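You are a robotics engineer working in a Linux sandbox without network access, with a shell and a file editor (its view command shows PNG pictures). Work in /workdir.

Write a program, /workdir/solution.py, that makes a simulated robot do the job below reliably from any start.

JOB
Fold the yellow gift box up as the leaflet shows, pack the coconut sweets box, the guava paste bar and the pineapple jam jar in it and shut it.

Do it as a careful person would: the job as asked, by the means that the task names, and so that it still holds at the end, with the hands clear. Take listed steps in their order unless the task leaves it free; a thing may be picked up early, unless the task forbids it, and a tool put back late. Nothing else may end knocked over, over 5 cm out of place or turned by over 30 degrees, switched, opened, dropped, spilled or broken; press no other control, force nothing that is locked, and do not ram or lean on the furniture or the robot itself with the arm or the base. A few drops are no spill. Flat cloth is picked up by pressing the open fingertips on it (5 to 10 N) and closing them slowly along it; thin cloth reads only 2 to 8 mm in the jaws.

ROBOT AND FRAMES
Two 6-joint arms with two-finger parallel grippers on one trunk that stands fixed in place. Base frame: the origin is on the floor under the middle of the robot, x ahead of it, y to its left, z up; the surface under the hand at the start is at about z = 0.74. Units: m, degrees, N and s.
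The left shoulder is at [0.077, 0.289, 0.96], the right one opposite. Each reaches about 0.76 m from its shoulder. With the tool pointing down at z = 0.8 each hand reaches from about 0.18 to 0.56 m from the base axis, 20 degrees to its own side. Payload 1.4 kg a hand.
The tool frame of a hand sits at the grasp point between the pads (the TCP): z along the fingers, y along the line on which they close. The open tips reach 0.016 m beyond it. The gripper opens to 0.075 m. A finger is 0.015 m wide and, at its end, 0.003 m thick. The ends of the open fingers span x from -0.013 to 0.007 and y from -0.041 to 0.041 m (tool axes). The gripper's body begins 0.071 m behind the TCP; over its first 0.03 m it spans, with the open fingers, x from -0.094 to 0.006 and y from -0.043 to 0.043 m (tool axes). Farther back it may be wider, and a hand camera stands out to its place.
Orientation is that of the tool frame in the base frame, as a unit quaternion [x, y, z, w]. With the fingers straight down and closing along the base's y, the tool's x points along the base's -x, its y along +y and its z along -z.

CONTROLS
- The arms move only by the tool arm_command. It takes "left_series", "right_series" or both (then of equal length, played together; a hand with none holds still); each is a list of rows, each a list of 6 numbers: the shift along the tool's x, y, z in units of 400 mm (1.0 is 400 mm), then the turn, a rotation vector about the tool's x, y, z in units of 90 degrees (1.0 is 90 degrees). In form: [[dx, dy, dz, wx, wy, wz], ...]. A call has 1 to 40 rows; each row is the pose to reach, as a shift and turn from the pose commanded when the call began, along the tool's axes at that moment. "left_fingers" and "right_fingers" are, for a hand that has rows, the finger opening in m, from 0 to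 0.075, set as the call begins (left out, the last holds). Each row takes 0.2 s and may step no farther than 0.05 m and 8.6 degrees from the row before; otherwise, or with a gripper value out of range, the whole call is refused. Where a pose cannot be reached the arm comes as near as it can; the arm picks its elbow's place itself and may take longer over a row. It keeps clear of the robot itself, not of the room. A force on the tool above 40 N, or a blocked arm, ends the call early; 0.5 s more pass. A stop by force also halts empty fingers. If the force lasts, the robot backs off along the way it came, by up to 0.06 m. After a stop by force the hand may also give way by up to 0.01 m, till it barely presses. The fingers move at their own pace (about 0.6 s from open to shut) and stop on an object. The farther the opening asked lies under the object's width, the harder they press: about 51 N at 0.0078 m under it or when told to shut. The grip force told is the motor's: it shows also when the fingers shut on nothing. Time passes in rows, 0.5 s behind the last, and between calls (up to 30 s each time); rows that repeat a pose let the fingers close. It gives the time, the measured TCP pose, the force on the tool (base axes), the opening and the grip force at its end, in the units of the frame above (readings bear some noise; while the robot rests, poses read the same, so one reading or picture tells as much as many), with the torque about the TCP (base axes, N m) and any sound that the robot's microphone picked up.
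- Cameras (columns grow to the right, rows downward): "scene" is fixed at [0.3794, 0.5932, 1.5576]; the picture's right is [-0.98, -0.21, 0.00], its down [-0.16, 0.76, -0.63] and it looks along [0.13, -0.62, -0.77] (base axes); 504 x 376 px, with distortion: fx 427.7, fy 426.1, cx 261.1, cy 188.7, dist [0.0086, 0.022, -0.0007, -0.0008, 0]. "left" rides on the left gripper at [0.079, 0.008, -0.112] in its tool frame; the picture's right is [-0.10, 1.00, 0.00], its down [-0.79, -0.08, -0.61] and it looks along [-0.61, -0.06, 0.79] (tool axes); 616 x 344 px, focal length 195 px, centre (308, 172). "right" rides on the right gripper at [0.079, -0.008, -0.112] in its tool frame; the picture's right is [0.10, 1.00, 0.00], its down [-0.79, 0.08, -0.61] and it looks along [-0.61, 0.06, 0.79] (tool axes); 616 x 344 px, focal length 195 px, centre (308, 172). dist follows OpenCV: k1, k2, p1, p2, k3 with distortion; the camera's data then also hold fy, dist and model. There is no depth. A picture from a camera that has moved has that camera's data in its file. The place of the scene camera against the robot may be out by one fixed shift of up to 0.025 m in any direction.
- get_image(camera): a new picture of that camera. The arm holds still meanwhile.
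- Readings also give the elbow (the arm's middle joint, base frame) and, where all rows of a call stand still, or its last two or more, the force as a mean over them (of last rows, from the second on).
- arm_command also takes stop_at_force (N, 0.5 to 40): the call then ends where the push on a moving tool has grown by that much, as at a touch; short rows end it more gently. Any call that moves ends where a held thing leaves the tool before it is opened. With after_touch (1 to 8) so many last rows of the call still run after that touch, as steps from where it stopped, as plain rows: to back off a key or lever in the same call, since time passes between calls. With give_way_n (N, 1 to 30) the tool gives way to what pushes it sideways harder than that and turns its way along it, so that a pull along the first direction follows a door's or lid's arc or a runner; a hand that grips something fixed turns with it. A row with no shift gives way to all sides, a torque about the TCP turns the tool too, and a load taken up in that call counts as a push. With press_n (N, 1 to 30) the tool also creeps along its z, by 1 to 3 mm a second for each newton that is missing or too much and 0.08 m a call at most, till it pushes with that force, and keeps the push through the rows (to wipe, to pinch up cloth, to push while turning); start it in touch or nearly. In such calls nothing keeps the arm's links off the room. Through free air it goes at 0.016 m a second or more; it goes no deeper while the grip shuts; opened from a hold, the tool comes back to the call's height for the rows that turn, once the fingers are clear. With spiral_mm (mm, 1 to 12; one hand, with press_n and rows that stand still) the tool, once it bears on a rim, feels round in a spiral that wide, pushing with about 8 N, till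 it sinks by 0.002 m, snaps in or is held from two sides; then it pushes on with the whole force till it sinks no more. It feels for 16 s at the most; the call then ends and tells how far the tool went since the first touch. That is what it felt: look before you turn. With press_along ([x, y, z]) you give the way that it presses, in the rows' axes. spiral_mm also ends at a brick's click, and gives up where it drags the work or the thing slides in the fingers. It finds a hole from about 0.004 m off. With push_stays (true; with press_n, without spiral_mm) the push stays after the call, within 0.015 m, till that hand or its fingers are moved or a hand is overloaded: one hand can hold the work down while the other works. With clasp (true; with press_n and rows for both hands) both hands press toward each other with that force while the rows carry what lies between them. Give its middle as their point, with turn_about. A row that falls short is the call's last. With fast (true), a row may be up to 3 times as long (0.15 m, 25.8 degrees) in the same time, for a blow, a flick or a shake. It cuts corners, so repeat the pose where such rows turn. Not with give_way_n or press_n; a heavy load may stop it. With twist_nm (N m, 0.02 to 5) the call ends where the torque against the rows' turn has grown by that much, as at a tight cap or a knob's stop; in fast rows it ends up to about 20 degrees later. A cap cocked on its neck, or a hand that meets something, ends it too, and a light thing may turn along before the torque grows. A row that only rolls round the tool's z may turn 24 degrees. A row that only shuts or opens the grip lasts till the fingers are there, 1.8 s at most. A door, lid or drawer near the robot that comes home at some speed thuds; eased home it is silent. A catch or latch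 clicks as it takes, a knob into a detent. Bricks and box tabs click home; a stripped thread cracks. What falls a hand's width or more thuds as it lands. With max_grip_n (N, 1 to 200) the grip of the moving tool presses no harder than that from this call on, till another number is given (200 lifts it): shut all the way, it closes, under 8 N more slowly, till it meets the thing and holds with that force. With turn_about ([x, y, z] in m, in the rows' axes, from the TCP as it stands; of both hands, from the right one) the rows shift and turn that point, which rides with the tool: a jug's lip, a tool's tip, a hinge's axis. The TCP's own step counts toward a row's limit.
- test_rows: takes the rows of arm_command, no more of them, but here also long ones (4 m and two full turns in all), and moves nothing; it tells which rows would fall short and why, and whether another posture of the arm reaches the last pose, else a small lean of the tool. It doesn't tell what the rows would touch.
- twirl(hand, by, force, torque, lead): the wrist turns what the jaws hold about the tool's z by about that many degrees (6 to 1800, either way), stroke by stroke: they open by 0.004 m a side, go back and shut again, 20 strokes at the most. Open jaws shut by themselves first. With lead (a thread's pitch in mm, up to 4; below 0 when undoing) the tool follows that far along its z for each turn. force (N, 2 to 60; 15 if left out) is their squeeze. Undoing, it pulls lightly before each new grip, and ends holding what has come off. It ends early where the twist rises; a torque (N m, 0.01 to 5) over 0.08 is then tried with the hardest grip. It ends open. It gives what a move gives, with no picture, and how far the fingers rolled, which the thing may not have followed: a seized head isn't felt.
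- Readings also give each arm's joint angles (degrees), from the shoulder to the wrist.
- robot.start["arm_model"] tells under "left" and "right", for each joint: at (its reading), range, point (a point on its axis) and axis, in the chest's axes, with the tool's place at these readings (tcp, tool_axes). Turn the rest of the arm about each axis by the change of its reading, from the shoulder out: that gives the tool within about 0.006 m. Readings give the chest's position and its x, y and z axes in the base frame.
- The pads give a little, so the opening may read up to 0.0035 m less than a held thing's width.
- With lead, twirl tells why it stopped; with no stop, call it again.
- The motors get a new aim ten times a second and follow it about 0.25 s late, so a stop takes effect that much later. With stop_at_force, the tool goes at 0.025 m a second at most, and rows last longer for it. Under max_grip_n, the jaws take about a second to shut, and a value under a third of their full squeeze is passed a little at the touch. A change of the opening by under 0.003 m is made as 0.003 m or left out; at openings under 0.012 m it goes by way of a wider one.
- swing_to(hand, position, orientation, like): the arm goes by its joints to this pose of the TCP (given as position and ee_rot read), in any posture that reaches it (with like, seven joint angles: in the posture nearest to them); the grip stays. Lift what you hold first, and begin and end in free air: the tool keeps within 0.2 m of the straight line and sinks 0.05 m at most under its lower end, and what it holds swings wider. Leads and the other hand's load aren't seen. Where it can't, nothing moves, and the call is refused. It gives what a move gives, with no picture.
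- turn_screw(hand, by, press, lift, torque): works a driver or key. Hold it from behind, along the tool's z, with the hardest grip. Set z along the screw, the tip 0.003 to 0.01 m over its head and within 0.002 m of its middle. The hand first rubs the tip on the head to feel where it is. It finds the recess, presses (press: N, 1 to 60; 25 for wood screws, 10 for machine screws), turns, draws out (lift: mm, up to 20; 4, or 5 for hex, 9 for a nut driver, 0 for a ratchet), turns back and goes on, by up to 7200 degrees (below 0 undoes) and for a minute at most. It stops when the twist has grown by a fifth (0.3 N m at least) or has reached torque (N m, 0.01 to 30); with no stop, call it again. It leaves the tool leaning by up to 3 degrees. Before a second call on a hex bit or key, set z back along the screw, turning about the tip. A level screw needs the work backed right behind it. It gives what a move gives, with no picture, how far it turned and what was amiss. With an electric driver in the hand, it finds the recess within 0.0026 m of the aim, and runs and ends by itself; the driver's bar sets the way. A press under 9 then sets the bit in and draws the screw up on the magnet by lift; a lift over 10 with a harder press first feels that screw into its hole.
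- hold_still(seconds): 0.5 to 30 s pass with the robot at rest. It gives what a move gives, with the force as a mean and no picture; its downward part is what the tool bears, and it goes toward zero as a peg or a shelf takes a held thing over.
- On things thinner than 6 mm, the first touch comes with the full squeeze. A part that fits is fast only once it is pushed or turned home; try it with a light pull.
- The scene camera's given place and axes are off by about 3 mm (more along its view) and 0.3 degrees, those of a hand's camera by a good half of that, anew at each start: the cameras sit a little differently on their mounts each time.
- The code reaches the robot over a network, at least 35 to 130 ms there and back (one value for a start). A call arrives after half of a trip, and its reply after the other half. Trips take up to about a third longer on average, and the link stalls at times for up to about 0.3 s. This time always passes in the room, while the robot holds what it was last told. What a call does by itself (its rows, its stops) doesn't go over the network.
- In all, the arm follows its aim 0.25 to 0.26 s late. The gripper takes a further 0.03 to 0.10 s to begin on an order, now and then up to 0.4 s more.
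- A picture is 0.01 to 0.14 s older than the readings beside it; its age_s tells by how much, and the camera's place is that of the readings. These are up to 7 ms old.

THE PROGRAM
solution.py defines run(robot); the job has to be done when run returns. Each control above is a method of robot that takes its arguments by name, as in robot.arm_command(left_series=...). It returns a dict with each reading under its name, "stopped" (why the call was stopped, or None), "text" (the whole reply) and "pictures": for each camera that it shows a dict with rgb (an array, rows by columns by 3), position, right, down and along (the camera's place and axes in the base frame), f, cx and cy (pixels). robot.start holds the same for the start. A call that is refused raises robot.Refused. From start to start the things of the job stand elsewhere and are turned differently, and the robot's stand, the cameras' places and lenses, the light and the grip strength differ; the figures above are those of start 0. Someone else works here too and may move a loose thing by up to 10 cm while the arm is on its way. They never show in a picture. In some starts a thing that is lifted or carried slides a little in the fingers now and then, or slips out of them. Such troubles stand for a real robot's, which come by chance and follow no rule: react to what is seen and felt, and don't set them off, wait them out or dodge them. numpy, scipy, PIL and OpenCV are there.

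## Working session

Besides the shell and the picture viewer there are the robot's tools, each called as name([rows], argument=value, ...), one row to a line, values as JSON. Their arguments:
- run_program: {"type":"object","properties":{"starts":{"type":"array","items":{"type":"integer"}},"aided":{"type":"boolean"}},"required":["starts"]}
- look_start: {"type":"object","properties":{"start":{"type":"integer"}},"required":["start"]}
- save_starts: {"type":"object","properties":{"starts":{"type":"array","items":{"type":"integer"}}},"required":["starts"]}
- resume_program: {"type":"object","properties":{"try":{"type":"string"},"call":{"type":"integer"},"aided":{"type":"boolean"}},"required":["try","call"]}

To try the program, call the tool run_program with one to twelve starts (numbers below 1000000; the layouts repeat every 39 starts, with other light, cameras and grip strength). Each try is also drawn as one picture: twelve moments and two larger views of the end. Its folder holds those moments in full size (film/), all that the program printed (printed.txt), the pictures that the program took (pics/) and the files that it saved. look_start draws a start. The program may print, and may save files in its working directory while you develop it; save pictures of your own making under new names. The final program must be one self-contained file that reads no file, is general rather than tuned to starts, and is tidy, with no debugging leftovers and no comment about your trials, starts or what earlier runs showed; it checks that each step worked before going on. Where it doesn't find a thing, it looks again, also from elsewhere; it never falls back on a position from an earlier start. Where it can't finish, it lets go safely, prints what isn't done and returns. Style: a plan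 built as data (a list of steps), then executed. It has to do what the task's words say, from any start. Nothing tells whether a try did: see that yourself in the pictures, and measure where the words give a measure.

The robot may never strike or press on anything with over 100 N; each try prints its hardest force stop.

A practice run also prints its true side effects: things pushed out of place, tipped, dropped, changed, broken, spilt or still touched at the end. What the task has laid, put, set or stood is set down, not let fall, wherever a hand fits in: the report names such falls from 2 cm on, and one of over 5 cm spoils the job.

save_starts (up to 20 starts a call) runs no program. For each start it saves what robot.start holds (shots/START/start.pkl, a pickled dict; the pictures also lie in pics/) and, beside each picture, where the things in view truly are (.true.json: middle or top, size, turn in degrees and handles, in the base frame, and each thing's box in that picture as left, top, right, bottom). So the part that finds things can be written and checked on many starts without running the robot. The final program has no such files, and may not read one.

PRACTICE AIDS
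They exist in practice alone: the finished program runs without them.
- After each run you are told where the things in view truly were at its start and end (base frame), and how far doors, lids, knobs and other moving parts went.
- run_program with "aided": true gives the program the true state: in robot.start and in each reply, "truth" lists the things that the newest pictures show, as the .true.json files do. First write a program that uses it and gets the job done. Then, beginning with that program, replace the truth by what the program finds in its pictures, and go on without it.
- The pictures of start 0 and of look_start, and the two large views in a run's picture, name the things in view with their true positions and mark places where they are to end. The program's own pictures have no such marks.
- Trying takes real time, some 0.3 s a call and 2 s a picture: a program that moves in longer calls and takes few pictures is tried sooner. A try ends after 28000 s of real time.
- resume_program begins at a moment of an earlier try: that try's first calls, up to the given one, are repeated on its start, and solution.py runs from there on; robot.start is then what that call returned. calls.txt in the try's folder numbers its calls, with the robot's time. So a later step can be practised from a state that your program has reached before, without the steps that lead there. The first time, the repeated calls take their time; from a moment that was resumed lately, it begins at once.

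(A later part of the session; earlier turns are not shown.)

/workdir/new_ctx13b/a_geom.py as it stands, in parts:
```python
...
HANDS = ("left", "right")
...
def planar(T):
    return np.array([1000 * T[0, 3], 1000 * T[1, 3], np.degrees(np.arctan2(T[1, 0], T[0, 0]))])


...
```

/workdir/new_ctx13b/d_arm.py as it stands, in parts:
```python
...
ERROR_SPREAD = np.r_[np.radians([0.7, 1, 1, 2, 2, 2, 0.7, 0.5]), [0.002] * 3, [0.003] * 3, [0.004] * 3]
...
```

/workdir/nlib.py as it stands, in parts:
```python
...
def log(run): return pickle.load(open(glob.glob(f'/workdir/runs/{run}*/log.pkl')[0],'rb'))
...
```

```bash
cd /workdir; cat tr.py; python3 tr.py 109_start249 236 256; cat runs/109_start249/printed.txt | tail -20; grep -n click runs/109_start249/calls.txt | tail -5
```

```text
"""trace: python3 tr.py RUN lo hi [angle names]"""
from nlib import *
L=log(sys.argv[1]); lo,hi=map(int,sys.argv[2:4]); names=sys.argv[4].split(',') if len(sys.argv)>4 else None; last={}; B=None
for e in L:
    if not lo<=e['n']<=hi or e['name']=='get_image': continue
    Bt,A=truth_of(e); B=B if Bt is None else Bt; rig=rig_of(e); w=[x for x in e['where'] if x[0]!='prepare']; s='%d %s:%d'%(e['n'],*w[-1])+(':%d'%w[-2][1] if len(w)>1 else '') if e['where'] else str(e['n'])
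    for h,a in rig.arm.items():
        q0=a.q; a.read(e['r'])
        if np.abs(a.q-q0).max()>.01 or h+'_fingers' in e['kw']:
            p=apply(inv(e['box'])@a.pose(),TIP)*1000; d=p-apply(inv(e['box'])@a.goal,TIP)*1000; s+=' %s(%d,%d,%d)e(%d,%d,%d)a%.0f w%.1f'%(h[0],*p.round(),*d.round(),gap(a.pose(),a.goal)[1],a.width)
    if B is not None: s+=' box%+d,%+d,%+d'%tuple((planar(inv(e['box'])@e.get('gauge',np.eye(4))@B)).round())
    b=[t for t in e['r']['truth'] if t['name']=='yellow gift box']
    if b and (b[0].get('tilt') or b[0]['centre'][2]>.742): s+=' z%d t%d'%(b[0]['centre'][2]*1000-741,b[0].get('tilt',0))
    ch=[k for k in A if (short(k) in names if names else abs(A[k]-last.get(k,0))>1.5)]; last.update({k:A[k] for k in ch})
    print(s,angles_text(A,ch),'click' if 'click' in e['r']['text'] else '',(e['r']['stopped'] or '')[:30])
236 hold:846:801 r(-62,-57,28)e(3,1,3)a1 w2.7 box+12,+5,+0 front68 back79 lid4 Rfe91 Rbe88  
237 hold:848:806 r(-50,-56,30)e(7,2,4)a2 w2.7 box+17,+5,+0 z2 t1 front84  
238 hold:849:816 r(-48,-107,28)e(3,5,2)a1 w2.7 box+17,-45,+1 front86  
242 hold:850 box+7,+1,+1   
243 fold_flap:1126:1107 l(93,177,86)e(0,-1,-1)a1 w0.0 box+6,+1,+0 Lbe-13  
247 fold_flap:1126:1108 l(98,160,24)e(-5,-3,0)a1 w0.0 box+9,+2,-1   
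248 fold_flap:1126:1109 l(77,130,14)e(-1,0,-5)a0 w0.0 box+9,+1,-1 Lbe5  
249 fold_flap:1126:1112 l(35,125,24)e(-5,0,-3)a2 w0.0 box+7,+1,+0 back83 Lbe51  
250 fold_flap:1126:1112 l(20,95,25)e(-5,2,-5)a2 w0.0 box+8,+1,+0 back86 Lbe102  
251 fold_flap:1126:1112 l(41,64,24)e(-3,1,-2)a1 w0.0 box+8,+0,-1 back79 Lbe149  
252 fold_flap:1126:1113 box+8,+0,-1   
253 fold_flap:1126:1116 l(40,159,79)e(3,3,1)a1 w0.0 box+8,-1,-1 Lbe87  
```

```bash
cd /workdir; grep -n gauge -B3 -A3 new/z_dev.py nlib.py | head -80; python3 tr.py 109_start249 224 236;  python3 tr.py 109_start249 254 320
```

```text
new/z_dev.py-30-            where=[w for w in where if w[0] not in('call','follow','move','stay','<listcomp>','<genexpr>','view','wait')]; where=where[:[w[0] for w in where].index('attempt')] if 'attempt' in [w[0] for w in where] else where[:1]
new/z_dev.py-31-            J=s.job; e=dict(n=s.n,name=name,step=s.step,where=where,r=dict(r),kw={k:v for k,v in kw.items() if not k.endswith('series')})
new/z_dev.py-32-            if 'pictures' in r: e['r']['pictures']={c:dict(p,rgb=cv2.imencode('.png',p['rgb'])[1]) for c,p in r['pictures'].items()}
new/z_dev.py:33:            if J: e.update(gauge=getattr(J,'gauge',np.eye(4)),box=J.box,angle=dict(J.angle),loose=set(J.loose),grip=J.grip and tuple(J.grip),scene=J.rig.scene,arm={h:dict(goal=a.goal,errors=a.errors.copy(),heading=a.heading,q=a.q,push=a.push,width=a.width,mount=a.mount) for h,a in J.rig.arm.items()})
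new/z_dev.py-34-            s.log.append(e)
new/z_dev.py-35-            if r.get('stopped') or 'out of reach' in r['text']: note('  !',s.n,(r['stopped'] or 'reach')[:50],where[-1:])
new/z_dev.py-36-            return r
--
new/z_dev.py-44-        if type(spy.robot).__name__=='Mock': s.loose.update(changed); s.angle['front']=max(s.angle['front'],41*('front' in changed)); return
new/z_dev.py-45-        Job.look(s,*changed); B=true_box(spy.truth); A=true_angles(spy.truth)
new/z_dev.py-46-        if B is not None:
new/z_dev.py:47:            s.gauge=getattr(s,'gauge',np.eye(4)); d=planar(s.box)-planar(s.gauge@B); bad={k:s.angle[k]-v for k,v in A.items() if abs(s.angle[k]-v)>(5 if k in('front','back','lid','tuck') else 25 if k not in changed else 18)}
new/z_dev.py-48-            if norm(d[:2])>6 or abs(d[2])>2 or bad: note('  look',spy.n,d.round(),angles_text(bad))
new/z_dev.py-49-_search,_fit=search_good,fit_good
new/z_dev.py-50-def _report(kind,good,T,score):
new/z_dev.py:51:    J=SPY[0].job; J.gauge=getattr(J,'gauge',np.eye(4)); t=[t for t in SPY[0].truth or [] if t['name']==good.name]
new/z_dev.py:52:    d=np.r_[1000*(T[:3,3]-apply(J.gauge,t[0]['centre']))+(0,0,good.size[2]/2),0 if good is JAR else (planar(T)[2]-t[0]['yaw']+90)%180-90].round().astype(int).tolist() if t else None
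new/z_dev.py-53-    if score<.6 or d and norm(d[:2])>7: note('  ',kind,SPY[0].n,good.name[:4],'%.2f'%score,d)
new/z_dev.py-54-def search_good(view,good,near,far):
new/z_dev.py-55-    if SPY and type(SPY[0].robot).__name__=='Mock': return (near if far<=40 else SPY[0].robot.good(good.name)),1
--
new/z_dev.py-82-            spy.step=k; spy.marks[k]=(spy.n,freeze(J)); before=true_angles(spy.truth)
new/z_dev.py-83-            for _ in range(attempts or step.tries):
new/z_dev.py-84-                ok=attempt(J,step); B=true_box(spy.truth); A=true_angles(spy.truth)
new/z_dev.py:85:                if k==0 and B is not None: J.gauge=J.box@inv(B); note('gauge',planar(J.box)-planar(B),J.edge)
new/z_dev.py-86-                (note if ok else both)(k,'ok' if ok else 'FAIL','n%d t%d'%(spy.n,spy.t),'' if B is None else '(%d,%d,%d)'%tuple(planar(B)),angles_text(A,[n for n in A if abs(A[n]-before.get(n,A[n]))>2 or n in step.creases]))
new/z_dev.py-87-                if ok: break
new/z_dev.py-88-            else: return
225 hold:845:837 r(-151,-432,191)e(-1,-2,1)a0 w0.0 box+7,+0,+0 front86 back78 lid4 Lbe-13 Rfe91 Rbe88  
226 hold:845:838 l(-70,59,26)e(1,0,3)a0 w2.7 box+4,+0,+0 front67  
227 hold:845:838 l(-76,59,19)e(-5,0,-4)a1 w37.8 box+4,+0,+0 front55  
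228 hold:845:838 l(-103,57,101)e(3,-1,2)a0 w37.8 box+5,+0,+0   
229 hold:845:840 l(-128,144,194)e(0,-1,-1)a1 w37.8 box+5,+0,+0   
230 hold:846:796 r(-112,-58,99)e(-7,0,-2)a1 w38.1 box+4,+0,+0   
234 hold:846:798 r(-83,-62,56)e(-2,-4,-1)a1 w38.1 box+5,+3,+0   
235 hold:846:799 r(-69,-60,23)e(-4,-2,-2)a1 w38.1 box+5,+3,+0   
236 hold:846:801 r(-62,-57,28)e(3,1,3)a1 w2.7 box+12,+5,+0 front68  
257 hold:848:806 l(36,162,78)e(2,3,1)a0 w0.0 r(-59,-59,27)e(2,2,1)a1 w2.7 box+7,+2,+0 front87 Lbe87 Rfe91 Rbe88  
258 hold:850 box+7,+2,+0   
259 fold_flap:1126:1107 l(-72,182,92)e(0,-1,-1)a0 w0.0 box+7,+2,+0 back79  
263 fold_flap:1126:1108 l(-95,168,32)e(-10,-2,-1)a2 w0.0 box+8,+1,+0   
264 fold_flap:1126:1109 l(-67,134,21)e(0,1,-2)a1 w0.0 box+8,+1,+0 Lfe2  
265 fold_flap:1126:1112 l(-37,123,25)e(-5,2,0)a1 w0.0 box+10,-1,-1 Lfe48  
266 fold_flap:1126:1112 l(-24,93,24)e(-3,2,0)a1 w0.0 box+10,-1,-1 Lfe107  
267 fold_flap:1126:1112 l(-39,64,21)e(2,1,-3)a1 w0.0 box+10,-1,-1 Lfe160  
268 fold_flap:1126:1113 box+9,-1,-1   
269 fold_flap:1126:1116 l(-32,157,73)e(2,1,-1)a0 w0.0 box+9,-2,-1 Lfe93  
273 hold:848:806 box+8,+1,+0   
274 hold:850 box+8,+1,+0   
275 raise_side:1149:764 l(-18,233,67)e(-3,-1,-3)a1 w0.0 box+8,+1,+0 lid4  
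279 raise_side:1150 r(-82,-71,30)e(-7,-7,-10)a2 w2.7 box+0,-6,+0 z12 t5 front47 Ro3  
280 raise_side:1151 l(-19,222,10)e(-4,-1,-2)a1 w0.0 box+2,-5,+0 z14 t5   
281 raise_side:1152 l(-18,191,5)e(-3,1,-1)a1 w0.0 r(-80,-72,32)e(-4,-8,-8)a2 w2.7 box+4,-8,+0 z14 t5   
282 raise_side:1153 l(-14,195,3)e(1,5,-3)a1 w0.0 r(-55,-62,27)e(5,-2,1)a1 w2.7 box+13,-3,+0 front86 Lo9 Lt5 Li5 Ro1  
283 raise_side:1157 l(-15,98,83)e(0,3,-2)a0 w0.0 box+12,-3,+0 Lbe89 Lo89  
284 raise_side:1158 l(-15,180,38)e(0,1,-1)a1 w0.0 box+12,-3,+0 Lbe87 Lo42 Lt1 Li1  
288 hold:848:806 r(-59,-58,28)e(4,-1,2)a1 w2.7 box+8,+2,-1   
289 hold:850 box+8,+2,-1   
290 lock_side:1270:1182 l(102,108,105)e(-3,0,-5)a1 w0.0 box+9,+2,-1   
291 lock_side:1270:1182 l(67,111,108)e(3,3,-2)a1 w0.0 box+9,+2,-1   
292 lock_side:1270:1182 l(19,213,106)e(-1,-2,-4)a1 w0.0 box+8,+3,-1 back89  
296 lock_side:1271:1207 l(-16,194,45)e(-1,-1,-2)a1 w0.0 box+9,+1,-1   
300 lock_side:1271:1209 l(-17,138,71)e(-2,-1,-3)a1 w0.0 box+10,+1,-1 Lo66  
301 lock_side:1271:1211 l(-18,118,76)e(-3,-3,-1)a1 w11.9 box+10,+1,-1 Lbe89 Lo84  
302 lock_side:1271:1211 l(-20,101,74)e(-5,-1,0)a1 w23.8 box+10,+1,-1 Lo90 Lt14 Li11  
303 lock_side:1271:1211 l(-20,93,66)e(-5,-1,0)a1 w35.9 box+10,+1,-1 Lbe91 Lt30 Li13  
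304 lock_side:1271:1211 l(-19,89,55)e(-4,-1,1)a1 w46.2 box+10,+1,-1 Lbe93 Lt47  
305 lock_side:1271:1214 l(-19,88,39)e(-4,2,-3)a1 w49.4 box+10,+1,-1 Lbe90 Lt71 Li11  
306 lock_side:1271:1214 l(-19,89,30)e(-4,4,-5)a2 w42.9 box+10,+1,-1 Lt98  
307 lock_side:1271:1214 l(-19,89,27)e(-4,4,-2)a1 w39.2 box+10,+1,-1 Li19  
308 lock_side:1271:1214 l(-18,90,23)e(-3,4,-2)a1 w33.2 box+10,+1,-1 Lt99 Li36  
309 lock_side:1271:1214 l(-18,92,19)e(-3,3,-1)a1 w26.2 box+10,+1,-1 Lfe92 Li53  
310 lock_side:1272:1243 l(-19,89,6)e(-4,-6,1)a2 w27.0 box+10,+1,-1 Li58  
311 lock_side:1272:1244 l(-19,89,6)e(-4,-6,1)a2 w26.2 box+10,+1,-1 Lfe90  
312 lock_side:1272:1245 l(-18,98,9)e(-3,3,-2)a1 w8.4 box+10,+1,-1 Lt73 Li107  
313 lock_side:1272:1246 l(-19,96,4)e(-4,1,0)a1 w9.2 box+10,+1,-1 Lt80 Li100 click 
314 lock_side:1272:1246 l(-17,98,8)e(-2,3,1)a1 w9.2 box+10,+1,-1   
315 lock_side:1272:1254 l(-15,94,6)e(0,-1,-1)a0 w28.1 box+10,+1,-1   
316 lock_side:1272:1255 l(-11,97,71)e(4,2,-1)a1 w28.1 box+10,+1,-1   
317 lock_side:1274:1260 l(-19,88,98)e(-4,0,-4)a1 w0.3 box+10,+1,-1   
```

```bash
cd /workdir; cat nlib.py; cat runs/109_start249/detail.txt | tail -30; cat > y6.py <<'E'
from nlib import *
L=log('105_start249')
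for e in L:
    if e['step']==1: print(e['n'],planar(e['box']).round(1)); break
for h in HANDS: print(h,(e['arm'][h]['errors']/ERROR_SPREAD).round(1))
E
python3 y6.py
```

```text
"""offline helpers for the new sources"""
import glob,sys,os,json,pickle,time
for _f in sorted(glob.glob('/workdir/'+os.environ.get('SRC','new')+'/*.py')): exec(compile(open(_f).read(),_f,'exec'))
np.set_printoptions(precision=2, suppress=True, linewidth=200)
def start(s): return pickle.load(open(f'/workdir/shots/{s}/start.pkl','rb'))
def log(run): return pickle.load(open(glob.glob(f'/workdir/runs/{run}*/log.pkl')[0],'rb'))
def things(s,cam='scene'): return json.load(open(glob.glob(f'/workdir/shots/{s}/pics/*{cam}.true.json')[0]))['things']
def sheet(ims,name='v/a.png',n=3):
    H=max(i.shape[0] for i in ims); W=max(i.shape[1] for i in ims); ims=[np.pad(i,((0,H-i.shape[0]),(0,W-i.shape[1]),(0,0))) for i in ims]
    ims=ims+[ims[0]*0]*(-len(ims)%n); cv2.imwrite(name,np.vstack([np.hstack(ims[i:i+n]) for i in range(0,len(ims),n)])[...,::-1])
def overlay(view,box,angle,k=1,text=''):
    im=cv2.resize(view.picture['rgb'],None,fx=k,fy=k,interpolation=cv2.INTER_AREA if k<1 else cv2.INTER_CUBIC)
    px,ah=view.project(rims(box,angle)[1])
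    for p in (px[ah]+.5)*k-.5:
        if 0<=p[0]<im.shape[1]-1 and 0<=p[1]<im.shape[0]-1: im[int(p[1]+.5),int(p[0]+.5)]=(0,0,255)
    cv2.putText(im,text,(4,14),0,.45,(255,0,255),1); return im
_S7=start(7)
def rig_of(e):
    rig=Rig.__new__(Rig); rig.arm={h:Arm(_S7,h) for h in HANDS}; rig.scene=e['scene']
    for h,d in e['arm'].items(): rig.arm[h].__dict__.update(d); rig.arm[h].errors=np.r_[d['errors'],0,0,0][:17]
    return rig
def view_of(e,*a):
    rig=rig_of(e); c=e['kw']['camera']; P={k:dict(p,rgb=cv2.imdecode(p['rgb'],1)) for k,p in e['r']['pictures'].items()}
    rig.robot=type('R',(),{'get_image':staticmethod(lambda camera:{'pictures':P})}); return rig.view(c,*a)
def truth_of(e): return true_box(e['r']['truth']),true_angles(e['r']['truth'])
  look 233 [-5. -4. -0.] 
  look 241 [-7. -2. -1.] 
  look 246 [-8. -3.  1.] 
  look 256 [-7. -2. -0.] 
7 ok n256 t407 (460,161,5) Lbe87
  look 262 [-8. -2.  0.] 
  look 272 [-8. -2.  0.] 
8 ok n272 t431 (462,158,4) Lfe93
  look 278 [-9. -1.  0.] 
  look 287 [-10.  -1.   1.] 
9 ok n287 t452 (466,155,4) Lo42
  look 295 [-9. -2.  1.] 
  look 299 [-9. -2.  1.] 
  look 320 [-8. -1. -0.] 
10 ok n320 t498 (464,158,4) back88 Lfe90 Lbe90 Lo90 Lt80 Li99
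42 [445.6 162.9  30.1]
left [-2.  -0.1  0.6  1.3 -1.4  0.5 -0.3 -1.8 -0.2  0.2 -0.4  0.3  1.7  1.3  1.5  0.4 -0.8]
right [ 0.5  1.   0.5 -0.8  0.6  0.8  0.3 -0.1 -0.  -0.5 -1.1 -1.2  0.4  0.4 -1.7 -0.7  2. ]
```

```bash
cd /workdir; cat new/b_blank.py; cat new/c_see.py
```

```text
# ------------------------------------------------------------------ the blank

CARD = 2.7
CURLED, LOCKED = (55, 60), (83, 97)
Panel = namedtuple("Panel", "parent crease outward outline")


def cut_blank():
    """Every panel with its parent, a point on its crease, the way from there into it, and its outline."""
    def both_halves(half):
        return half + [(u, -v) for u, v in half[::-1]]

    def arc(u, v, r, first, last, count):
        return [(u + r * cs(a)[0], v + r * cs(a)[1]) for a in np.linspace(first, last, count)]

    ear = [(60, 95), (104.5, 95), (103.5, 122), (91, 147), (63, 147), (60, 143.5)]
    inner = [(54, 156.2), (51, 206), (39.5, 206), (39, 209), (20, 209), (19.5, 206)]
    wing = [(109, 87.3), (208, 87.3), (194.5, 129.5), (156, 129.5), (135, 117), (119, 104), (111, 94)]
    panels = {
        "base": Panel(None, None, None, both_halves([(-56.5, 98.2), (56.5, 98.2)])),
        "front": Panel("base", (-56.5, 0), (-1, 0),
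                       both_halves([(-56.5, 95), (-107, 95)] + arc(-107, 0, 11, 90, 15, 4))),
        "back": Panel("base", (56.5, 0), (1, 0), both_halves([(56.5, 95), (107.5, 95)])),
        "lid": Panel("back", (107.5, 0), (1, 0), both_halves([(107.5, 87.3), (216, 87.3)])),
        "tuck": Panel("lid", (216, 0), (1, 0), both_halves([(216, 82.5)] + arc(238.5, 60.5, 22, 90, 0, 5))),
    }
    for side, s in SIGN.items():
        for name, parent, v, outline in (
                ("front ear", "front", 95, [(-u, v) for u, v in ear]),
                ("back ear", "back", 95, ear),
                ("outer", "base", 98.2, [(-57, 98.2), (57, 98.2), (57, 149.3), (-57, 149.3)]),
                ("top", side + " outer", 149.3, [(-54, 149.3), (54, 149.3), (54, 156.2), (-54, 156.2)]),
                ("inner", side + " top", 156.2, inner + [(-u, v) for u, v in inner[::-1]]),
                ("wing", "lid", 87.3, wing)):
            panels[f"{side} {name}"] = Panel(parent, (0, s * v), (0, s), [(u, s * v) for u, v in outline])
    return panels


PANELS = cut_blank()


def panel_poses(angle):
    """How each panel has moved from where it lay in the flat blank."""
    poses = {"base": np.eye(4)}
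    for name, panel in list(PANELS.items())[1:]:
        pivot = np.array([*panel.crease, CARD / 2]) / 1000
        R = rot((panel.outward[1], -panel.outward[0], 0), angle.get(name, 0))
        poses[name] = poses[panel.parent] @ pose(pivot - R @ pivot, R)
    return poses


def side_wall(side, outer, shape):
    """The angles of a side wall's three creases."""
    return {side + " outer": outer, side + " top": shape[0], side + " inner": shape[1]}


def crease_frame(name, angle):
    """Frame of a panel's crease in the box: x where the panel would lie unfolded, y along the crease."""
    panel = PANELS[name]
    heading = np.degrees(np.arctan2(panel.outward[1], panel.outward[0]))
    return panel_poses(angle)[panel.parent] @ shift(*panel.crease, CARD / 2) @ pose(R=rot("z", heading))


def carried_by(name, parent):
    """Whether a panel moves when another one does."""
    return name is not None and (name == parent or carried_by(PANELS[name].parent, parent))


def rim_points(outline, spacing=5):
    """Points (m) along a panel's outline on its lower face, and the outline's direction there."""
    points, tangents = [], []
    for a, b in zip(np.array(outline), np.roll(outline, -1, 0)):
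        count = max(1, round(norm(b - a) / spacing))
        points += [(*(a + (b - a) * (k + 0.5) / count), 0) for k in range(count)]
        tangents += [(*unit(b - a), 0)] * count
    return np.array(points) / 1000, np.array(tangents)


def face_points(outline, spacing=14):
    """Points (m) spread evenly over a panel."""
    grid = np.mgrid[-280:281:spacing, -280:281:spacing].reshape(2, -1).T + 0.5
    inside = [(u, v, CARD / 2) for u, v in grid if cv2.pointPolygonTest(np.float32(outline), (u, v), False) > 0]
    return np.reshape(inside, (-1, 3)) / 1000


FACES = {name: face_points(panel.outline) for name, panel in PANELS.items()}
RIMS = {name: rim_points(panel.outline) for name, panel in PANELS.items()}
RIM_PANEL = np.concatenate([[name] * len(rim[0]) for name, rim in RIMS.items()])


def rims(box, angle):
    """The rim points of all panels in the base frame: on the lower and upper faces, and their directions."""
    poses = [(box @ T, RIMS[name]) for name, T in panel_poses(angle).items()]
    lower = np.concatenate([apply(T, rim[0]) for T, rim in poses])
    upper = np.concatenate([apply(T, rim[0] + (0, 0, CARD / 1000)) for T, rim in poses])
    return lower, upper, np.concatenate([rim[1] @ T[:3, :3].T for T, rim in poses])


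# ------------------------------------------------------------------ seeing

def camera_pose(picture):
    axes = np.array([picture["right"], picture["down"], picture["along"]]).T
    return pose(picture["position"], Rotation.from_matrix(axes).as_matrix())


def sample(image, pixels, order=1):
    return map_coordinates(image, [pixels[..., 1], pixels[..., 0]], order=order, mode="constant")


class View:
    """A picture, its camera's pose, how far (mm, degrees) that pose may be out, and the hulls of the arms."""

    def __init__(self, picture, T, doubt, hulls):
        self.picture, self.given, self.T = picture, T, T
        self.doubt = np.repeat([doubt[0] / 1000, np.radians(doubt[1])], 3)
        self.rgb = picture["rgb"].astype(np.float32)
        red, green, blue = smooth = np.moveaxis(cv2.GaussianBlur(self.rgb, (0, 0), 0.7), -1, 0)
        ink = cv2.morphologyEx(np.log(green + 8), cv2.MORPH_BLACKHAT, np.ones((9, 9)))
        self.shades, self.free = [*np.log(smooth + 8), cv2.GaussianBlur(ink, (0, 0), 2)], ~self.cover(hulls)
        self.yellow = self.rgb[..., :2].mean(-1) - self.rgb[..., 2]
        self.card = ((green - blue) > 0.36 * (green + blue + 12)) & (green > 0.55 * red)
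        self.bare = ~self.card & self.free
        self.other = self.bare & (np.maximum(red, green) > 70)
        self.vote = self.card - 1.0 * self.other

    def project(self, points):
        """Pixels of points, and whether they lie before the camera."""
        c, local = self.picture, apply(inv(self.T), points)
        x, y = np.moveaxis(local[..., :2] / np.maximum(local[..., 2:], 0.01), -1, 0)
        if "dist" in c:
            k1, k2, p1, p2, k3 = c["dist"]
            r2 = x * x + y * y
            scale = 1 + r2 * (k1 + r2 * (k2 + r2 * k3))
            x, y = (x * scale + 2 * p1 * x * y + p2 * (r2 + 2 * x * x),
                    y * scale + p1 * (r2 + 2 * y * y) + 2 * p2 * x * y)
        return np.stack([c["cx"] - 0.5 + c["f"] * x, c["cy"] - 0.5 + c.get("fy", c["f"]) * y], -1), local[..., 2] > 0.02

    def shades_at(self, points):
        """Logarithms of the colours at points, with the darkness of fine print there, and whether they are in sight."""
        pixels, ahead = self.project(points)
        return np.stack([sample(shade, pixels) for shade in self.shades], -1), sample(self.free, pixels, 0) & ahead

    def cover(self, hulls):
        """The pixels that convex bodies would cover."""
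        mask = np.zeros(self.rgb.shape[:2], np.uint8)
        for pixels, ahead in map(self.project, hulls):
            if ahead.sum() > 2:
                corners = np.round(np.clip(pixels[ahead], -4000, 4000)).astype(np.int32)
                cv2.fillConvexPoly(mask, cv2.convexHull(corners), 1)
        return mask > 0

    def silhouette(self, lower, upper):
        """The pixels that the box would cover."""
        mask = np.zeros(self.card.shape, np.uint8)
        for face in (lower, upper):
            pixels, ahead = self.project(face)
            pixels = np.round(np.clip(pixels, -4000, 4000) * 8).astype(np.int32)
            for name in PANELS:
                outline = pixels[(RIM_PANEL == name) & ahead]
                if len(outline) > 2:
                    cv2.fillPoly(mask, [outline], 1, shift=3)
        return cv2.morphologyEx(mask, cv2.MORPH_CLOSE, np.ones((3, 3), np.uint8))

    def edges(self, lower, upper, tangents, reach):
        """Match the box's silhouette to the yellow's edge, within reach (m).

        Gives the rim points that found an edge, their places, how their pixels move outward as they move,
        how far outward the edge lies, and how many rim points were in plain sight."""
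        mask = self.silhouette(lower, upper)
        (low, ahead), high = self.project(lower), self.project(upper)[0]
        normals = unit(self.project(lower + tangents * 0.001)[0] - low) @ ((0, 1), (-1, 0))
        middle = (low + high) / 2
        beyond = 2.5 + np.abs(np.sum((high - low) * normals, 1, keepdims=True)) / 2
        normals *= np.where(sample(mask, middle + normals * beyond, 0), -1, 1)[:, None]
        outer = np.sum((high - low) * normals, 1, keepdims=True) > 0
        points, pixels = np.where(outer, upper, lower), np.where(outer, high, low)
        inside = np.all((pixels > 6) & (pixels < np.array(mask.shape[::-1]) - 7), 1)
        bare = [sample(mask, pixels + normals * step, 0) for step in (-3, 2, 5)]
        k = np.flatnonzero(ahead & inside & (bare[0] > 0) & (bare[1] + bare[2] == 0))
        points, pixels, normals = points[k], pixels[k], normals[k]

        span = np.clip(reach * self.picture["f"] / norm(points - self.T[:3, 3], axis=1), 2, 40)
        steps = np.linspace(-1, 1, 41) * span[:, None]
        line = pixels[:, None] + steps[..., None] * normals[:, None]
        out = normals[:, None]
        fall = sample(self.yellow, line - 0.8 * out) - sample(self.yellow, line + 0.8 * out)
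        fall *= sample(self.card, line - 2.5 * out, 0) & sample(self.other, line + 3 * out, 0)
        best = np.argmax(fall * (1 - 0.5 * np.linspace(-1, 1, 41) ** 2), 1)
        found = fall[np.arange(len(k)), best] > 10
        slopes = np.stack([np.sum((self.project(points + 1e-4 * e)[0] - pixels) * normals, 1)
                           for e in np.eye(3)], 1) / 1e-4
        in_sight = np.all([sample(self.card | self.other, pixels + normals * step, 0) for step in (-3, 3)], 0)
        return k[found], points[found], slopes[found], steps[np.arange(len(k)), best][found], in_sight.sum()


def fit_box(views, box, angle, loose=(), reaches=(24, 16, 10, 6, 4, 3, 3), doubt=(30, 10)):
    """Fit the box's place, the loose creases and the cameras' small errors to the silhouettes in all views.

    Loose tells by how much each such crease may have turned. Gives the place, the angles, and the numbers
    of rim points that agree and that were in sight."""
    start, loose, own = dict(angle), dict(loose), 3 + len(loose)
    for view in views:
        view.T = view.given
    spread = np.concatenate([[doubt[0] / 1000] * 2, np.radians([doubt[1], *loose.values()])] + [v.doubt for v in views])
    moved = [np.array([carried_by(name, crease) for name in RIM_PANEL]) for crease in loose]
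    x, origin = np.zeros(len(spread)), planar(box)
    for reach in reaches:
        shape, rows, misses, in_sight = rims(box, angle), [], [], 0
        creases = [box @ crease_frame(name, angle) for name in loose]
        for i, view in enumerate(views):
            k, points, slopes, miss, count = view.edges(*shape, reach / 1000)
            row = np.zeros((len(k), len(x)))
            row[:, :2], row[:, 2] = slopes[:, :2], np.cross(points - box[:3, 3], slopes)[:, 2]
            for j, crease in enumerate(creases):
                row[:, 3 + j] = -np.cross(points - crease[:3, 3], slopes) @ crease[:3, 1] * moved[j][k]
            R = view.T[:3, :3]
            row[:, own + 6 * i:own + 6 * i + 6] = -np.c_[slopes @ R, np.cross(points - view.T[:3, 3], slopes) @ R]
            rows.append(row)
            misses.append(miss)
            in_sight += count
        J, miss, step = np.concatenate(rows), np.concatenate(misses), np.zeros(len(x))
        for scale in (reach / 2, reach / 3, reach / 4, reach / 5):
            weight = 1 / (scale ** 2 + (miss - J @ step) ** 2) / 4
            step = np.linalg.solve(J.T * weight @ J + np.diag(spread ** -2.0), J.T @ (weight * miss) - x / spread ** 2)
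        x += step
        box = place(*(origin + np.r_[1000 * x[:2], np.degrees(x[2])]))
        angle = {**start, **{name: start[name] + np.degrees(x[3 + j]) for j, name in enumerate(loose)}}
        for i, view in enumerate(views):
            view.T = view.given @ twist(x[own + 6 * i:])
    return box, angle, int(np.sum(np.abs(miss - J @ step) < 1.2)), int(in_sight)


def search_box(views, near, angle, far, turn):
    """The place, up to so far from an expected one, at which most of the box falls on yellow."""
    points = np.concatenate([apply(T, FACES[name]) for name, T in panel_poses(angle).items()])
    best, votes = planar(near), [cv2.blur(view.vote, (3, 3)) for view in views]
    for view in views:
        view.T = view.given
    for far, turn, every, degrees in ((far, turn, 15, 5), (12, 4, 4, 2)):
        shifts, yaws = every * np.arange(-(far // every), far // every + 1), np.arange(-turn, turn + 1, degrees)
        grid = np.stack(np.meshgrid(shifts, shifts, [0]), -1).reshape(-1, 3)
        scores = np.zeros((len(yaws), len(grid)))
        for i, yaw in enumerate(yaws):
            spots = apply(place(*(best + (0, 0, yaw))), points) + grid[:, None] / 1000
            for view, vote in zip(views, votes):
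                pixels, ahead = view.project(spots)
                scores[i] += np.sum(sample(vote, pixels, 0) * ahead, 1)
        i, j = np.unravel_index(np.argmax(scores), scores.shape)
        best = best + grid[j] + (0, 0, yaws[i])
    return place(*best)


def scan_crease(views, box, angle, name):
    """The angles, with one crease set anew, that explain the pictures best. A rolled side wall is curled or locked."""
    def score(option):
        shape = rims(box, option)[:2]
        surprise = sum((0.3 if crease == name else 1) * abs(option[crease] - angle[crease]) for crease in angle)
        return sum(np.sum(view.vote[view.silhouette(*shape) > 0]) for view in views) - surprise

    options = [{name: a} for a in np.arange(0, 126, 5.0)]
    side = name.split()[0]
    if name.endswith("outer") and angle[side + " inner"]:
        options = [side_wall(side, a, CURLED) for a in np.arange(35, 91, 5.0)] + [side_wall(side, 90, LOCKED)]
    return max(({**angle, **option} for option in options), key=score)


# A thing to pack: its size; its top's colour (red and blue against green), how far that may differ, and how much
# dark print the top bears; and its place along the box.
Good = namedtuple("Good", "name size colour spread ink slot")
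COCONUT = Good("coconut sweets box", (72, 42, 30), (0.07, -0.14), (0.15, 0.14), 0.045, 53)
GUAVA = Good("guava paste bar", (72, 36, 24), (0.62, -0.15), (0.25, 0.15), 0, 1)
JAR = Good("pineapple jam jar", (43, 43, 39), (0.3, -1.1), (0.2, 0.65), 0, -52)
SURE, LIKELY = 0.55, 0.33


def foot_of(good):
    """Points round a thing's foot, and the outward directions there."""
    corners = [cs(a) for a in range(0, 360, 18)] if good is JAR else [(1, 1), (-1, 1), (-1, -1), (1, -1)]
    points, tangents = rim_points(np.multiply(corners, good.size[:2]) / 2, 9)
    return points, np.cross(tangents, (0, 0, 1))


def placed(poses, points):
    return np.einsum("nij,mj->nmi", poses[:, :3, :3], points) + poses[:, None, :3, 3]


def top_match(view, good, poses):
    """How well, from 0 to 1, the picture shows a thing's colour and print where each pose has its top."""
    foot = foot_of(good)[0]
    shades, seen = view.shades_at(placed(poses, np.r_[0.8 * foot[::2], 0.4 * foot[::2]] + (0, 0, good.size[2] / 1000)))
    colour = np.exp(-0.5 * np.sum(((shades[..., :3:2] - shades[..., 1:2] - good.colour) / good.spread) ** 2, -1))
    colour *= seen & (shades.max(-1) > 4)
    ink = np.mean(colour * np.minimum(shades[..., 3], 0.2), 1)
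    return np.minimum(0.25 + colour.mean(1), 1) * np.minimum((ink + 0.001) / (good.ink + 0.001), 1)


def edge_match(view, good, poses, across):
    """How well, from 0 to 1, the picture shows edges that run round a thing's top and foot in each pose."""
    def contrast(direction):
        ends = [foot + s * across / 1000 * direction for s in (-1, 1)]
        (one, one_seen), (two, two_seen) = (view.shades_at(placed(poses, np.r_[end + up, end])) for end in ends)
        return np.sum((one - two)[..., :3] ** 2, -1), one_seen & two_seen

    (foot, outward), up = foot_of(good), np.array([0, 0, good.size[2] / 1000])
    spots = placed(poses, foot)
    facing = np.sum((placed(poses, foot + outward) - spots) * (view.given[:3, 3] - spots), -1) > 0
    (step, seen), along = contrast(outward), contrast(np.cross(outward, (0, 0, 1)))[0]
    support = np.where(seen, np.maximum(step - along, 0) / (step + along + 0.015), 0.2)
    return np.average(support, 1, np.c_[np.ones(facing.shape), 0.6 * facing])


def varied(T, far, every, rises, turns):
    """Poses on a grid around one."""
    shifts = every * np.arange(-(far // every), far // every + 1)
    grid = np.stack(np.meshgrid(shifts, shifts, rises), -1).reshape(-1, 3) / 1000
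    poses = np.repeat([pose(T[:3, 3], rot("z", turn) @ T[:3, :3]) for turn in turns], len(grid), 0)
    poses[:, :3, 3] += np.tile(grid, (len(turns), 1))
    return poses


def fit_good(views, good, T):
    """The pose near a given one that explains all views best, and how well it explains the last of them."""
    for far, every, across in ((3, 3, 3), (3, 1.5, 2), (1, 1, 1.5)):
        poses = varied(T, far, every, (-every, 0, every), [0] if good is JAR else np.arange(-2, 3) * every)
        poses = poses[np.abs(poses[:, 2, 3] - TABLE - 0.005) < 0.007]
        scores = [edge_match(view, good, poses, across) * top_match(view, good, poses) for view in views]
        best = np.argmax(np.sum(scores, 0))
        T = poses[best]
    return T, scores[-1][best]


def fit_tipped(views, good, T):
    """The same for a thing that may also lie tipped, over the board's edge."""
    fits = [fit_good(views, good, T)]
    if fits[0][1] < SURE:
        fits += [fit_good(views, good, T @ pose(R=rot(axis, tip))) for axis in "xy" for tip in (-13, 13)]
    return max(fits, key=lambda fit: fit[1] + 0.06 * (fit is fits[0]))


def search_good(view, good, near, far):
    """A thing's likeliest pose up to so far from a place, and how well it explains the picture."""
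    poses = varied(near, far, 4, [0], [0])
    if good is not JAR:
        middle = good._replace(size=(30, 30, good.size[2]))
        poses = poses[np.argsort(-top_match(view, middle, poses))[:400]]
        poses = np.concatenate([poses @ pose(R=rot("z", turn)) for turn in range(0, 180, 10)])
    scores, found = edge_match(view, good, poses, 3) * top_match(view, good, poses), []
    for _ in range(5):
        best = poses[np.argmax(scores)]
        found.append(fit_good([view], good, best))
        scores[norm(poses - best, axis=1)[:, 3] < 0.008] = 0
    return max(found, key=lambda pair: pair[1])
```

```bash
cd /workdir; ./nmk "last=99"; cp -r new new_ctx14a
```

```text
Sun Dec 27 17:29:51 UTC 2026
```

run_program(starts=[253,254,255,256,257,258,259,260,261,262,263,264])

```text
start 253: the program ran to its end; ended at 922 s after 614 calls; force stops 0; side effects: none; picture: runs/110_start253/film.png
truly, at the start (base frame, m): yellow gift box middle [0.417, 0.146, 0.741], turned -101.0 degrees; coconut sweets box middle [0.605, -0.256, 0.765], turned -109.0 degrees; yellow gift box inside top [0.421, 0.145, 0.743], turned -101.0 degrees; guava paste bar middle [0.526, -0.224, 0.762], turned -109.0 degrees; pineapple jam jar middle [0.45, -0.193, 0.769], turned -112.0 degrees; yellow gift box front wall middle [0.337, 0.162, 0.741], turned to 0.0 degrees (shut 90.0, open 0.0); yellow gift box right front ear middle [0.315, 0.045, 0.741], turned to -0.0 degrees (shut 90.0, open 0.0); yellow gift box right inner wall middle [0.381, -0.032, 0.741], turned to 0.0 degrees (shut 90.0, open 0.0); sweets board middle [0.526, -0.224, 0.745], turned -112.0 degrees; yellow gift box right wall top middle [0.387, -0.004, 0.741], turned to 0.0 degrees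 (shut 90.0, open 0.0); yellow gift box right outer wall middle [0.393, 0.025, 0.741], turned to -0.0 degrees (shut 90.0, open 0.0); yellow gift box left front ear middle [0.362, 0.279, 0.741], turned to -0.0 degrees (shut 90.0, open 0.0); yellow gift box back wall middle [0.498, 0.13, 0.741], turned to -0.0 degrees (shut 90.0, open 0.0); yellow gift box left outer wall middle [0.442, 0.268, 0.741], turned to -0.0 degrees (shut 90.0, open 0.0); yellow gift box right back ear middle [0.473, 0.013, 0.741], turned to 0.0 degrees (shut 90.0, open 0.0); yellow gift box left wall top middle [0.448, 0.296, 0.741], turned to 0.0 degrees (shut 90.0, open 0.0)
truly, at the end (base frame, m): yellow gift box left wall top middle [0.342, 0.199, 0.793], turned to 82.9 degrees (shut 90.0, open 0.0); yellow gift box left outer wall middle [0.34, 0.201, 0.767], turned to 89.5 degrees (shut 90.0, open 0.0); yellow gift box left lid wing middle [0.347, 0.193, 0.772], turned to 88.8 degrees (shut 90.0, open 0.0); yellow gift box left inner wall middle [0.345, 0.196, 0.768], turned to 96.2 degrees (shut 90.0, open 0.0); sweets board middle [0.526, -0.224, 0.745], turned -112.0 degrees; yellow gift box lid middle [0.41, 0.132, 0.79], turned to 90.9 degrees (shut 90.0, open 0.0); yellow gift box front wall middle [0.37, 0.091, 0.767], turned to 89.1 degrees (shut 90.0, open 0.0); yellow gift box right wall top middle [0.478, 0.065, 0.793], turned to 80.1 degrees (shut 90.0, open 0.0); yellow gift box right outer wall middle [0.48, 0.063, 0.767], turned to 89.5 degrees (shut 90.0, open 0.0); yellow gift box right inner wall middle [0.475, 0.068, 0.769], turned to 99.0 degrees (shut 90.0, open 0.0)
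truly, parts that move: yellow gift box front wall turns from 90 (shut) to 0 (open) degrees: 0 at the start, 0 to 96.7 on the way, 89.1 at the end; yellow gift box right front ear turns from 90 (shut) to 0 (open) degrees: -0 at the start, -0 to 156.9 on the way, 89.5 at the end; yellow gift box right inner wall turns from 90 (shut) to 0 (open) degrees: 0 at the start, 0 to 109.6 on the way, 99 at the end; yellow gift box right wall top turns from 90 (shut) to 0 (open) degrees: 0 at the start, 0 to 98.7 on the way, 80.1 at the end; yellow gift box right outer wall turns from 90 (shut) to 0 (open) degrees: -0 at the start, -0.8 to 90.5 on the way, 89.5 at the end; yellow gift box left front ear turns from 90 (shut) to 0 (open) degrees: -0 at the start, -0 to 157.8 on the way, 89.5 at the end; yellow gift box back wall turns from 90 (shut) to 0 (open) degrees: -0 at the start, -0 to 148.5 on the way, 91.4 at the end; yellow gift box left outer wall turns from 90 (shut) to 0 (open) degrees: -0 at the start, -0 to 90.5 on the way, 89.5 at the end
END 614 921.9 lid est 87.6

start 254: the program ran to its end; ended at 989 s after 627 calls; force stops 0; side effects: none; picture: runs/110_start254/film.png
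truly, at the start (base frame, m): yellow gift box middle [0.426, 0.13, 0.741], turned -88.0 degrees; coconut sweets box middle [0.584, -0.19, 0.765], turned -61.0 degrees; yellow gift box inside top [0.43, 0.13, 0.743], turned -88.0 degrees; guava paste bar middle [0.508, -0.228, 0.762], turned -61.0 degrees; pineapple jam jar middle [0.434, -0.264, 0.769], turned -64.0 degrees; yellow gift box front wall middle [0.344, 0.127, 0.741], turned to 0.0 degrees (shut 90.0, open 0.0); sweets board middle [0.508, -0.228, 0.745], turned -64.0 degrees; yellow gift box right inner wall middle [0.433, -0.051, 0.741], turned to 0.0 degrees (shut 90.0, open 0.0); yellow gift box right front ear middle [0.35, 0.007, 0.741], turned to -0.0 degrees (shut 90.0, open 0.0); yellow gift box left front ear middle [0.34, 0.246, 0.741], turned to -0.0 degrees (shut 90.0, open 0.0); yellow gift box right wall top middle [0.432, -0.023, 0.741], turned to 0.0 degrees (shut 90.0, open 0.0); yellow gift box right outer wall middle [0.431, 0.006, 0.741], turned to -0.0 degrees (shut 90.0, open 0.0); yellow gift box left outer wall middle [0.421, 0.254, 0.741], turned to -0.0 degrees (shut 90.0, open 0.0); yellow gift box left wall top middle [0.419, 0.283, 0.741], turned to 0.0 degrees (shut 90.0, open 0.0); yellow gift box back wall middle [0.508, 0.134, 0.741], turned to -0.0 degrees (shut 90.0, open 0.0); yellow gift box left inner wall middle [0.418, 0.311, 0.741], turned to 0.0 degrees (shut 90.0, open 0.0)
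truly, at the end (base frame, m): yellow gift box left wall top middle [0.347, 0.196, 0.793], turned to 83.0 degrees (shut 90.0, open 0.0); yellow gift box left outer wall middle [0.345, 0.199, 0.767], turned to 89.5 degrees (shut 90.0, open 0.0); yellow gift box left inner wall middle [0.35, 0.194, 0.768], turned to 96.1 degrees (shut 90.0, open 0.0); yellow gift box left lid wing middle [0.353, 0.191, 0.772], turned to 88.8 degrees (shut 90.0, open 0.0); sweets board middle [0.508, -0.228, 0.745], turned -64.0 degrees; yellow gift box lid middle [0.415, 0.129, 0.79], turned to 91.0 degrees (shut 90.0, open 0.0); yellow gift box back wall middle [0.454, 0.169, 0.767], turned to 91.4 degrees (shut 90.0, open 0.0); yellow gift box tuck flap middle [0.377, 0.091, 0.766], turned to 88.5 degrees (shut 90.0, open 0.0); yellow gift box front wall middle [0.375, 0.089, 0.767], turned to 89.1 degrees (shut 90.0, open 0.0); yellow gift box right wall top middle [0.482, 0.062, 0.793], turned to 80.1 degrees (shut 90.0, open 0.0); yellow gift box right outer wall middle [0.485, 0.06, 0.767], turned to 89.5 degrees (shut 90.0, open 0.0); yellow gift box right lid wing middle [0.476, 0.067, 0.772], turned to 88.8 degrees (shut 90.0, open 0.0); yellow gift box right inner wall middle [0.479, 0.065, 0.769], turned to 98.9 degrees (shut 90.0, open 0.0)
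truly, parts that move: yellow gift box front wall turns from 90 (shut) to 0 (open) degrees: 0 at the start, 0 to 94.4 on the way, 89.1 at the end; yellow gift box right inner wall turns from 90 (shut) to 0 (open) degrees: 0 at the start, 0 to 111 on the way, 98.9 at the end; yellow gift box right front ear turns from 90 (shut) to 0 (open) degrees: -0 at the start, -0 to 154.4 on the way, 89.5 at the end; yellow gift box left front ear turns from 90 (shut) to 0 (open) degrees: -0 at the start, -0 to 157.6 on the way, 89.5 at the end; yellow gift box right wall top turns from 90 (shut) to 0 (open) degrees: 0 at the start, 0 to 99 on the way, 80.1 at the end; yellow gift box right outer wall turns from 90 (shut) to 0 (open) degrees: -0 at the start, -0.5 to 90.5 on the way, 89.5 at the end; yellow gift box left outer wall turns from 90 (shut) to 0 (open) degrees: -0 at the start, -0 to 90.5 on the way, 89.5 at the end; yellow gift box left wall top turns from 90 (shut) to 0 (open) degrees: 0 at the start, 0 to 98.5 on the way, 83 at the end
END 627 988.5 lid est 102.0

start 255: the program ran to its end; ended at 945 s after 625 calls; force stops 0; side effects: none; picture: runs/110_start255/film.png
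truly, at the start (base frame, m): yellow gift box middle [0.421, 0.146, 0.741], turned -74.0 degrees; coconut sweets box middle [0.571, -0.232, 0.765], turned -89.0 degrees; yellow gift box inside top [0.425, 0.147, 0.743], turned -74.0 degrees; guava paste bar middle [0.486, -0.229, 0.762], turned -89.0 degrees; pineapple jam jar middle [0.404, -0.226, 0.769], turned -92.0 degrees; yellow gift box front wall middle [0.343, 0.123, 0.741], turned to 0.0 degrees (shut 90.0, open 0.0); yellow gift box right front ear middle [0.377, 0.009, 0.741], turned to -0.0 degrees (shut 90.0, open 0.0); sweets board middle [0.486, -0.229, 0.745], turned -92.0 degrees; yellow gift box left front ear middle [0.31, 0.238, 0.741], turned to -0.0 degrees (shut 90.0, open 0.0); yellow gift box right outer wall middle [0.456, 0.027, 0.741], turned to -0.0 degrees (shut 90.0, open 0.0); yellow gift box right wall top middle [0.464, 0.0, 0.741], turned to 0.0 degrees (shut 90.0, open 0.0); yellow gift box left outer wall middle [0.386, 0.265, 0.741], turned to -0.0 degrees (shut 90.0, open 0.0); yellow gift box right inner wall middle [0.472, -0.028, 0.741], turned to 0.0 degrees (shut 90.0, open 0.0); yellow gift box back wall middle [0.5, 0.169, 0.741], turned to -0.0 degrees (shut 90.0, open 0.0); yellow gift box left wall top middle [0.378, 0.293, 0.741], turned to 0.0 degrees (shut 90.0, open 0.0); yellow gift box right back ear middle [0.532, 0.054, 0.741], turned to 0.0 degrees (shut 90.0, open 0.0)
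truly, at the end (base frame, m): yellow gift box left wall top middle [0.35, 0.194, 0.793], turned to 81.3 degrees (shut 90.0, open 0.0); yellow gift box left outer wall middle [0.347, 0.196, 0.767], turned to 89.5 degrees (shut 90.0, open 0.0); yellow gift box left inner wall middle [0.352, 0.191, 0.769], turned to 97.8 degrees (shut 90.0, open 0.0); sweets board middle [0.486, -0.229, 0.745], turned -92.0 degrees; yellow gift box lid middle [0.418, 0.127, 0.79], turned to 90.9 degrees (shut 90.0, open 0.0); yellow gift box tuck flap middle [0.38, 0.088, 0.766], turned to 88.6 degrees (shut 90.0, open 0.0); yellow gift box front wall middle [0.377, 0.086, 0.767], turned to 89.1 degrees (shut 90.0, open 0.0); yellow gift box right wall top middle [0.485, 0.06, 0.793], turned to 81.2 degrees (shut 90.0, open 0.0); yellow gift box right outer wall middle [0.488, 0.058, 0.767], turned to 89.5 degrees (shut 90.0, open 0.0); yellow gift box right inner wall middle [0.482, 0.063, 0.769], turned to 97.9 degrees (shut 90.0, open 0.0)
truly, parts that move: yellow gift box front wall turns from 90 (shut) to 0 (open) degrees: 0 at the start, 0 to 96 on the way, 89.1 at the end; yellow gift box right front ear turns from 90 (shut) to 0 (open) degrees: -0 at the start, -0 to 157.6 on the way, 89.5 at the end; yellow gift box left front ear turns from 90 (shut) to 0 (open) degrees: -0 at the start, -0 to 158.1 on the way, 89.5 at the end; yellow gift box right outer wall turns from 90 (shut) to 0 (open) degrees: -0 at the start, -0.6 to 90.5 on the way, 89.5 at the end; yellow gift box right wall top turns from 90 (shut) to 0 (open) degrees: 0 at the start, 0 to 99.4 on the way, 81.2 at the end; yellow gift box left outer wall turns from 90 (shut) to 0 (open) degrees: -0 at the start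, -0 to 90.5 on the way, 89.5 at the end; yellow gift box right inner wall turns from 90 (shut) to 0 (open) degrees: 0 at the start, 0 to 108.4 on the way, 97.9 at the end; yellow gift box back wall turns from 90 (shut) to 0 (open) degrees: -0 at the start, -0 to 148.1 on the way, 91.4 at the end
END 625 944.7 lid est 99.8

start 256: the program ran to its end; ended at 961 s after 622 calls; force stops 0; side effects: none; picture: runs/110_start256/film.png
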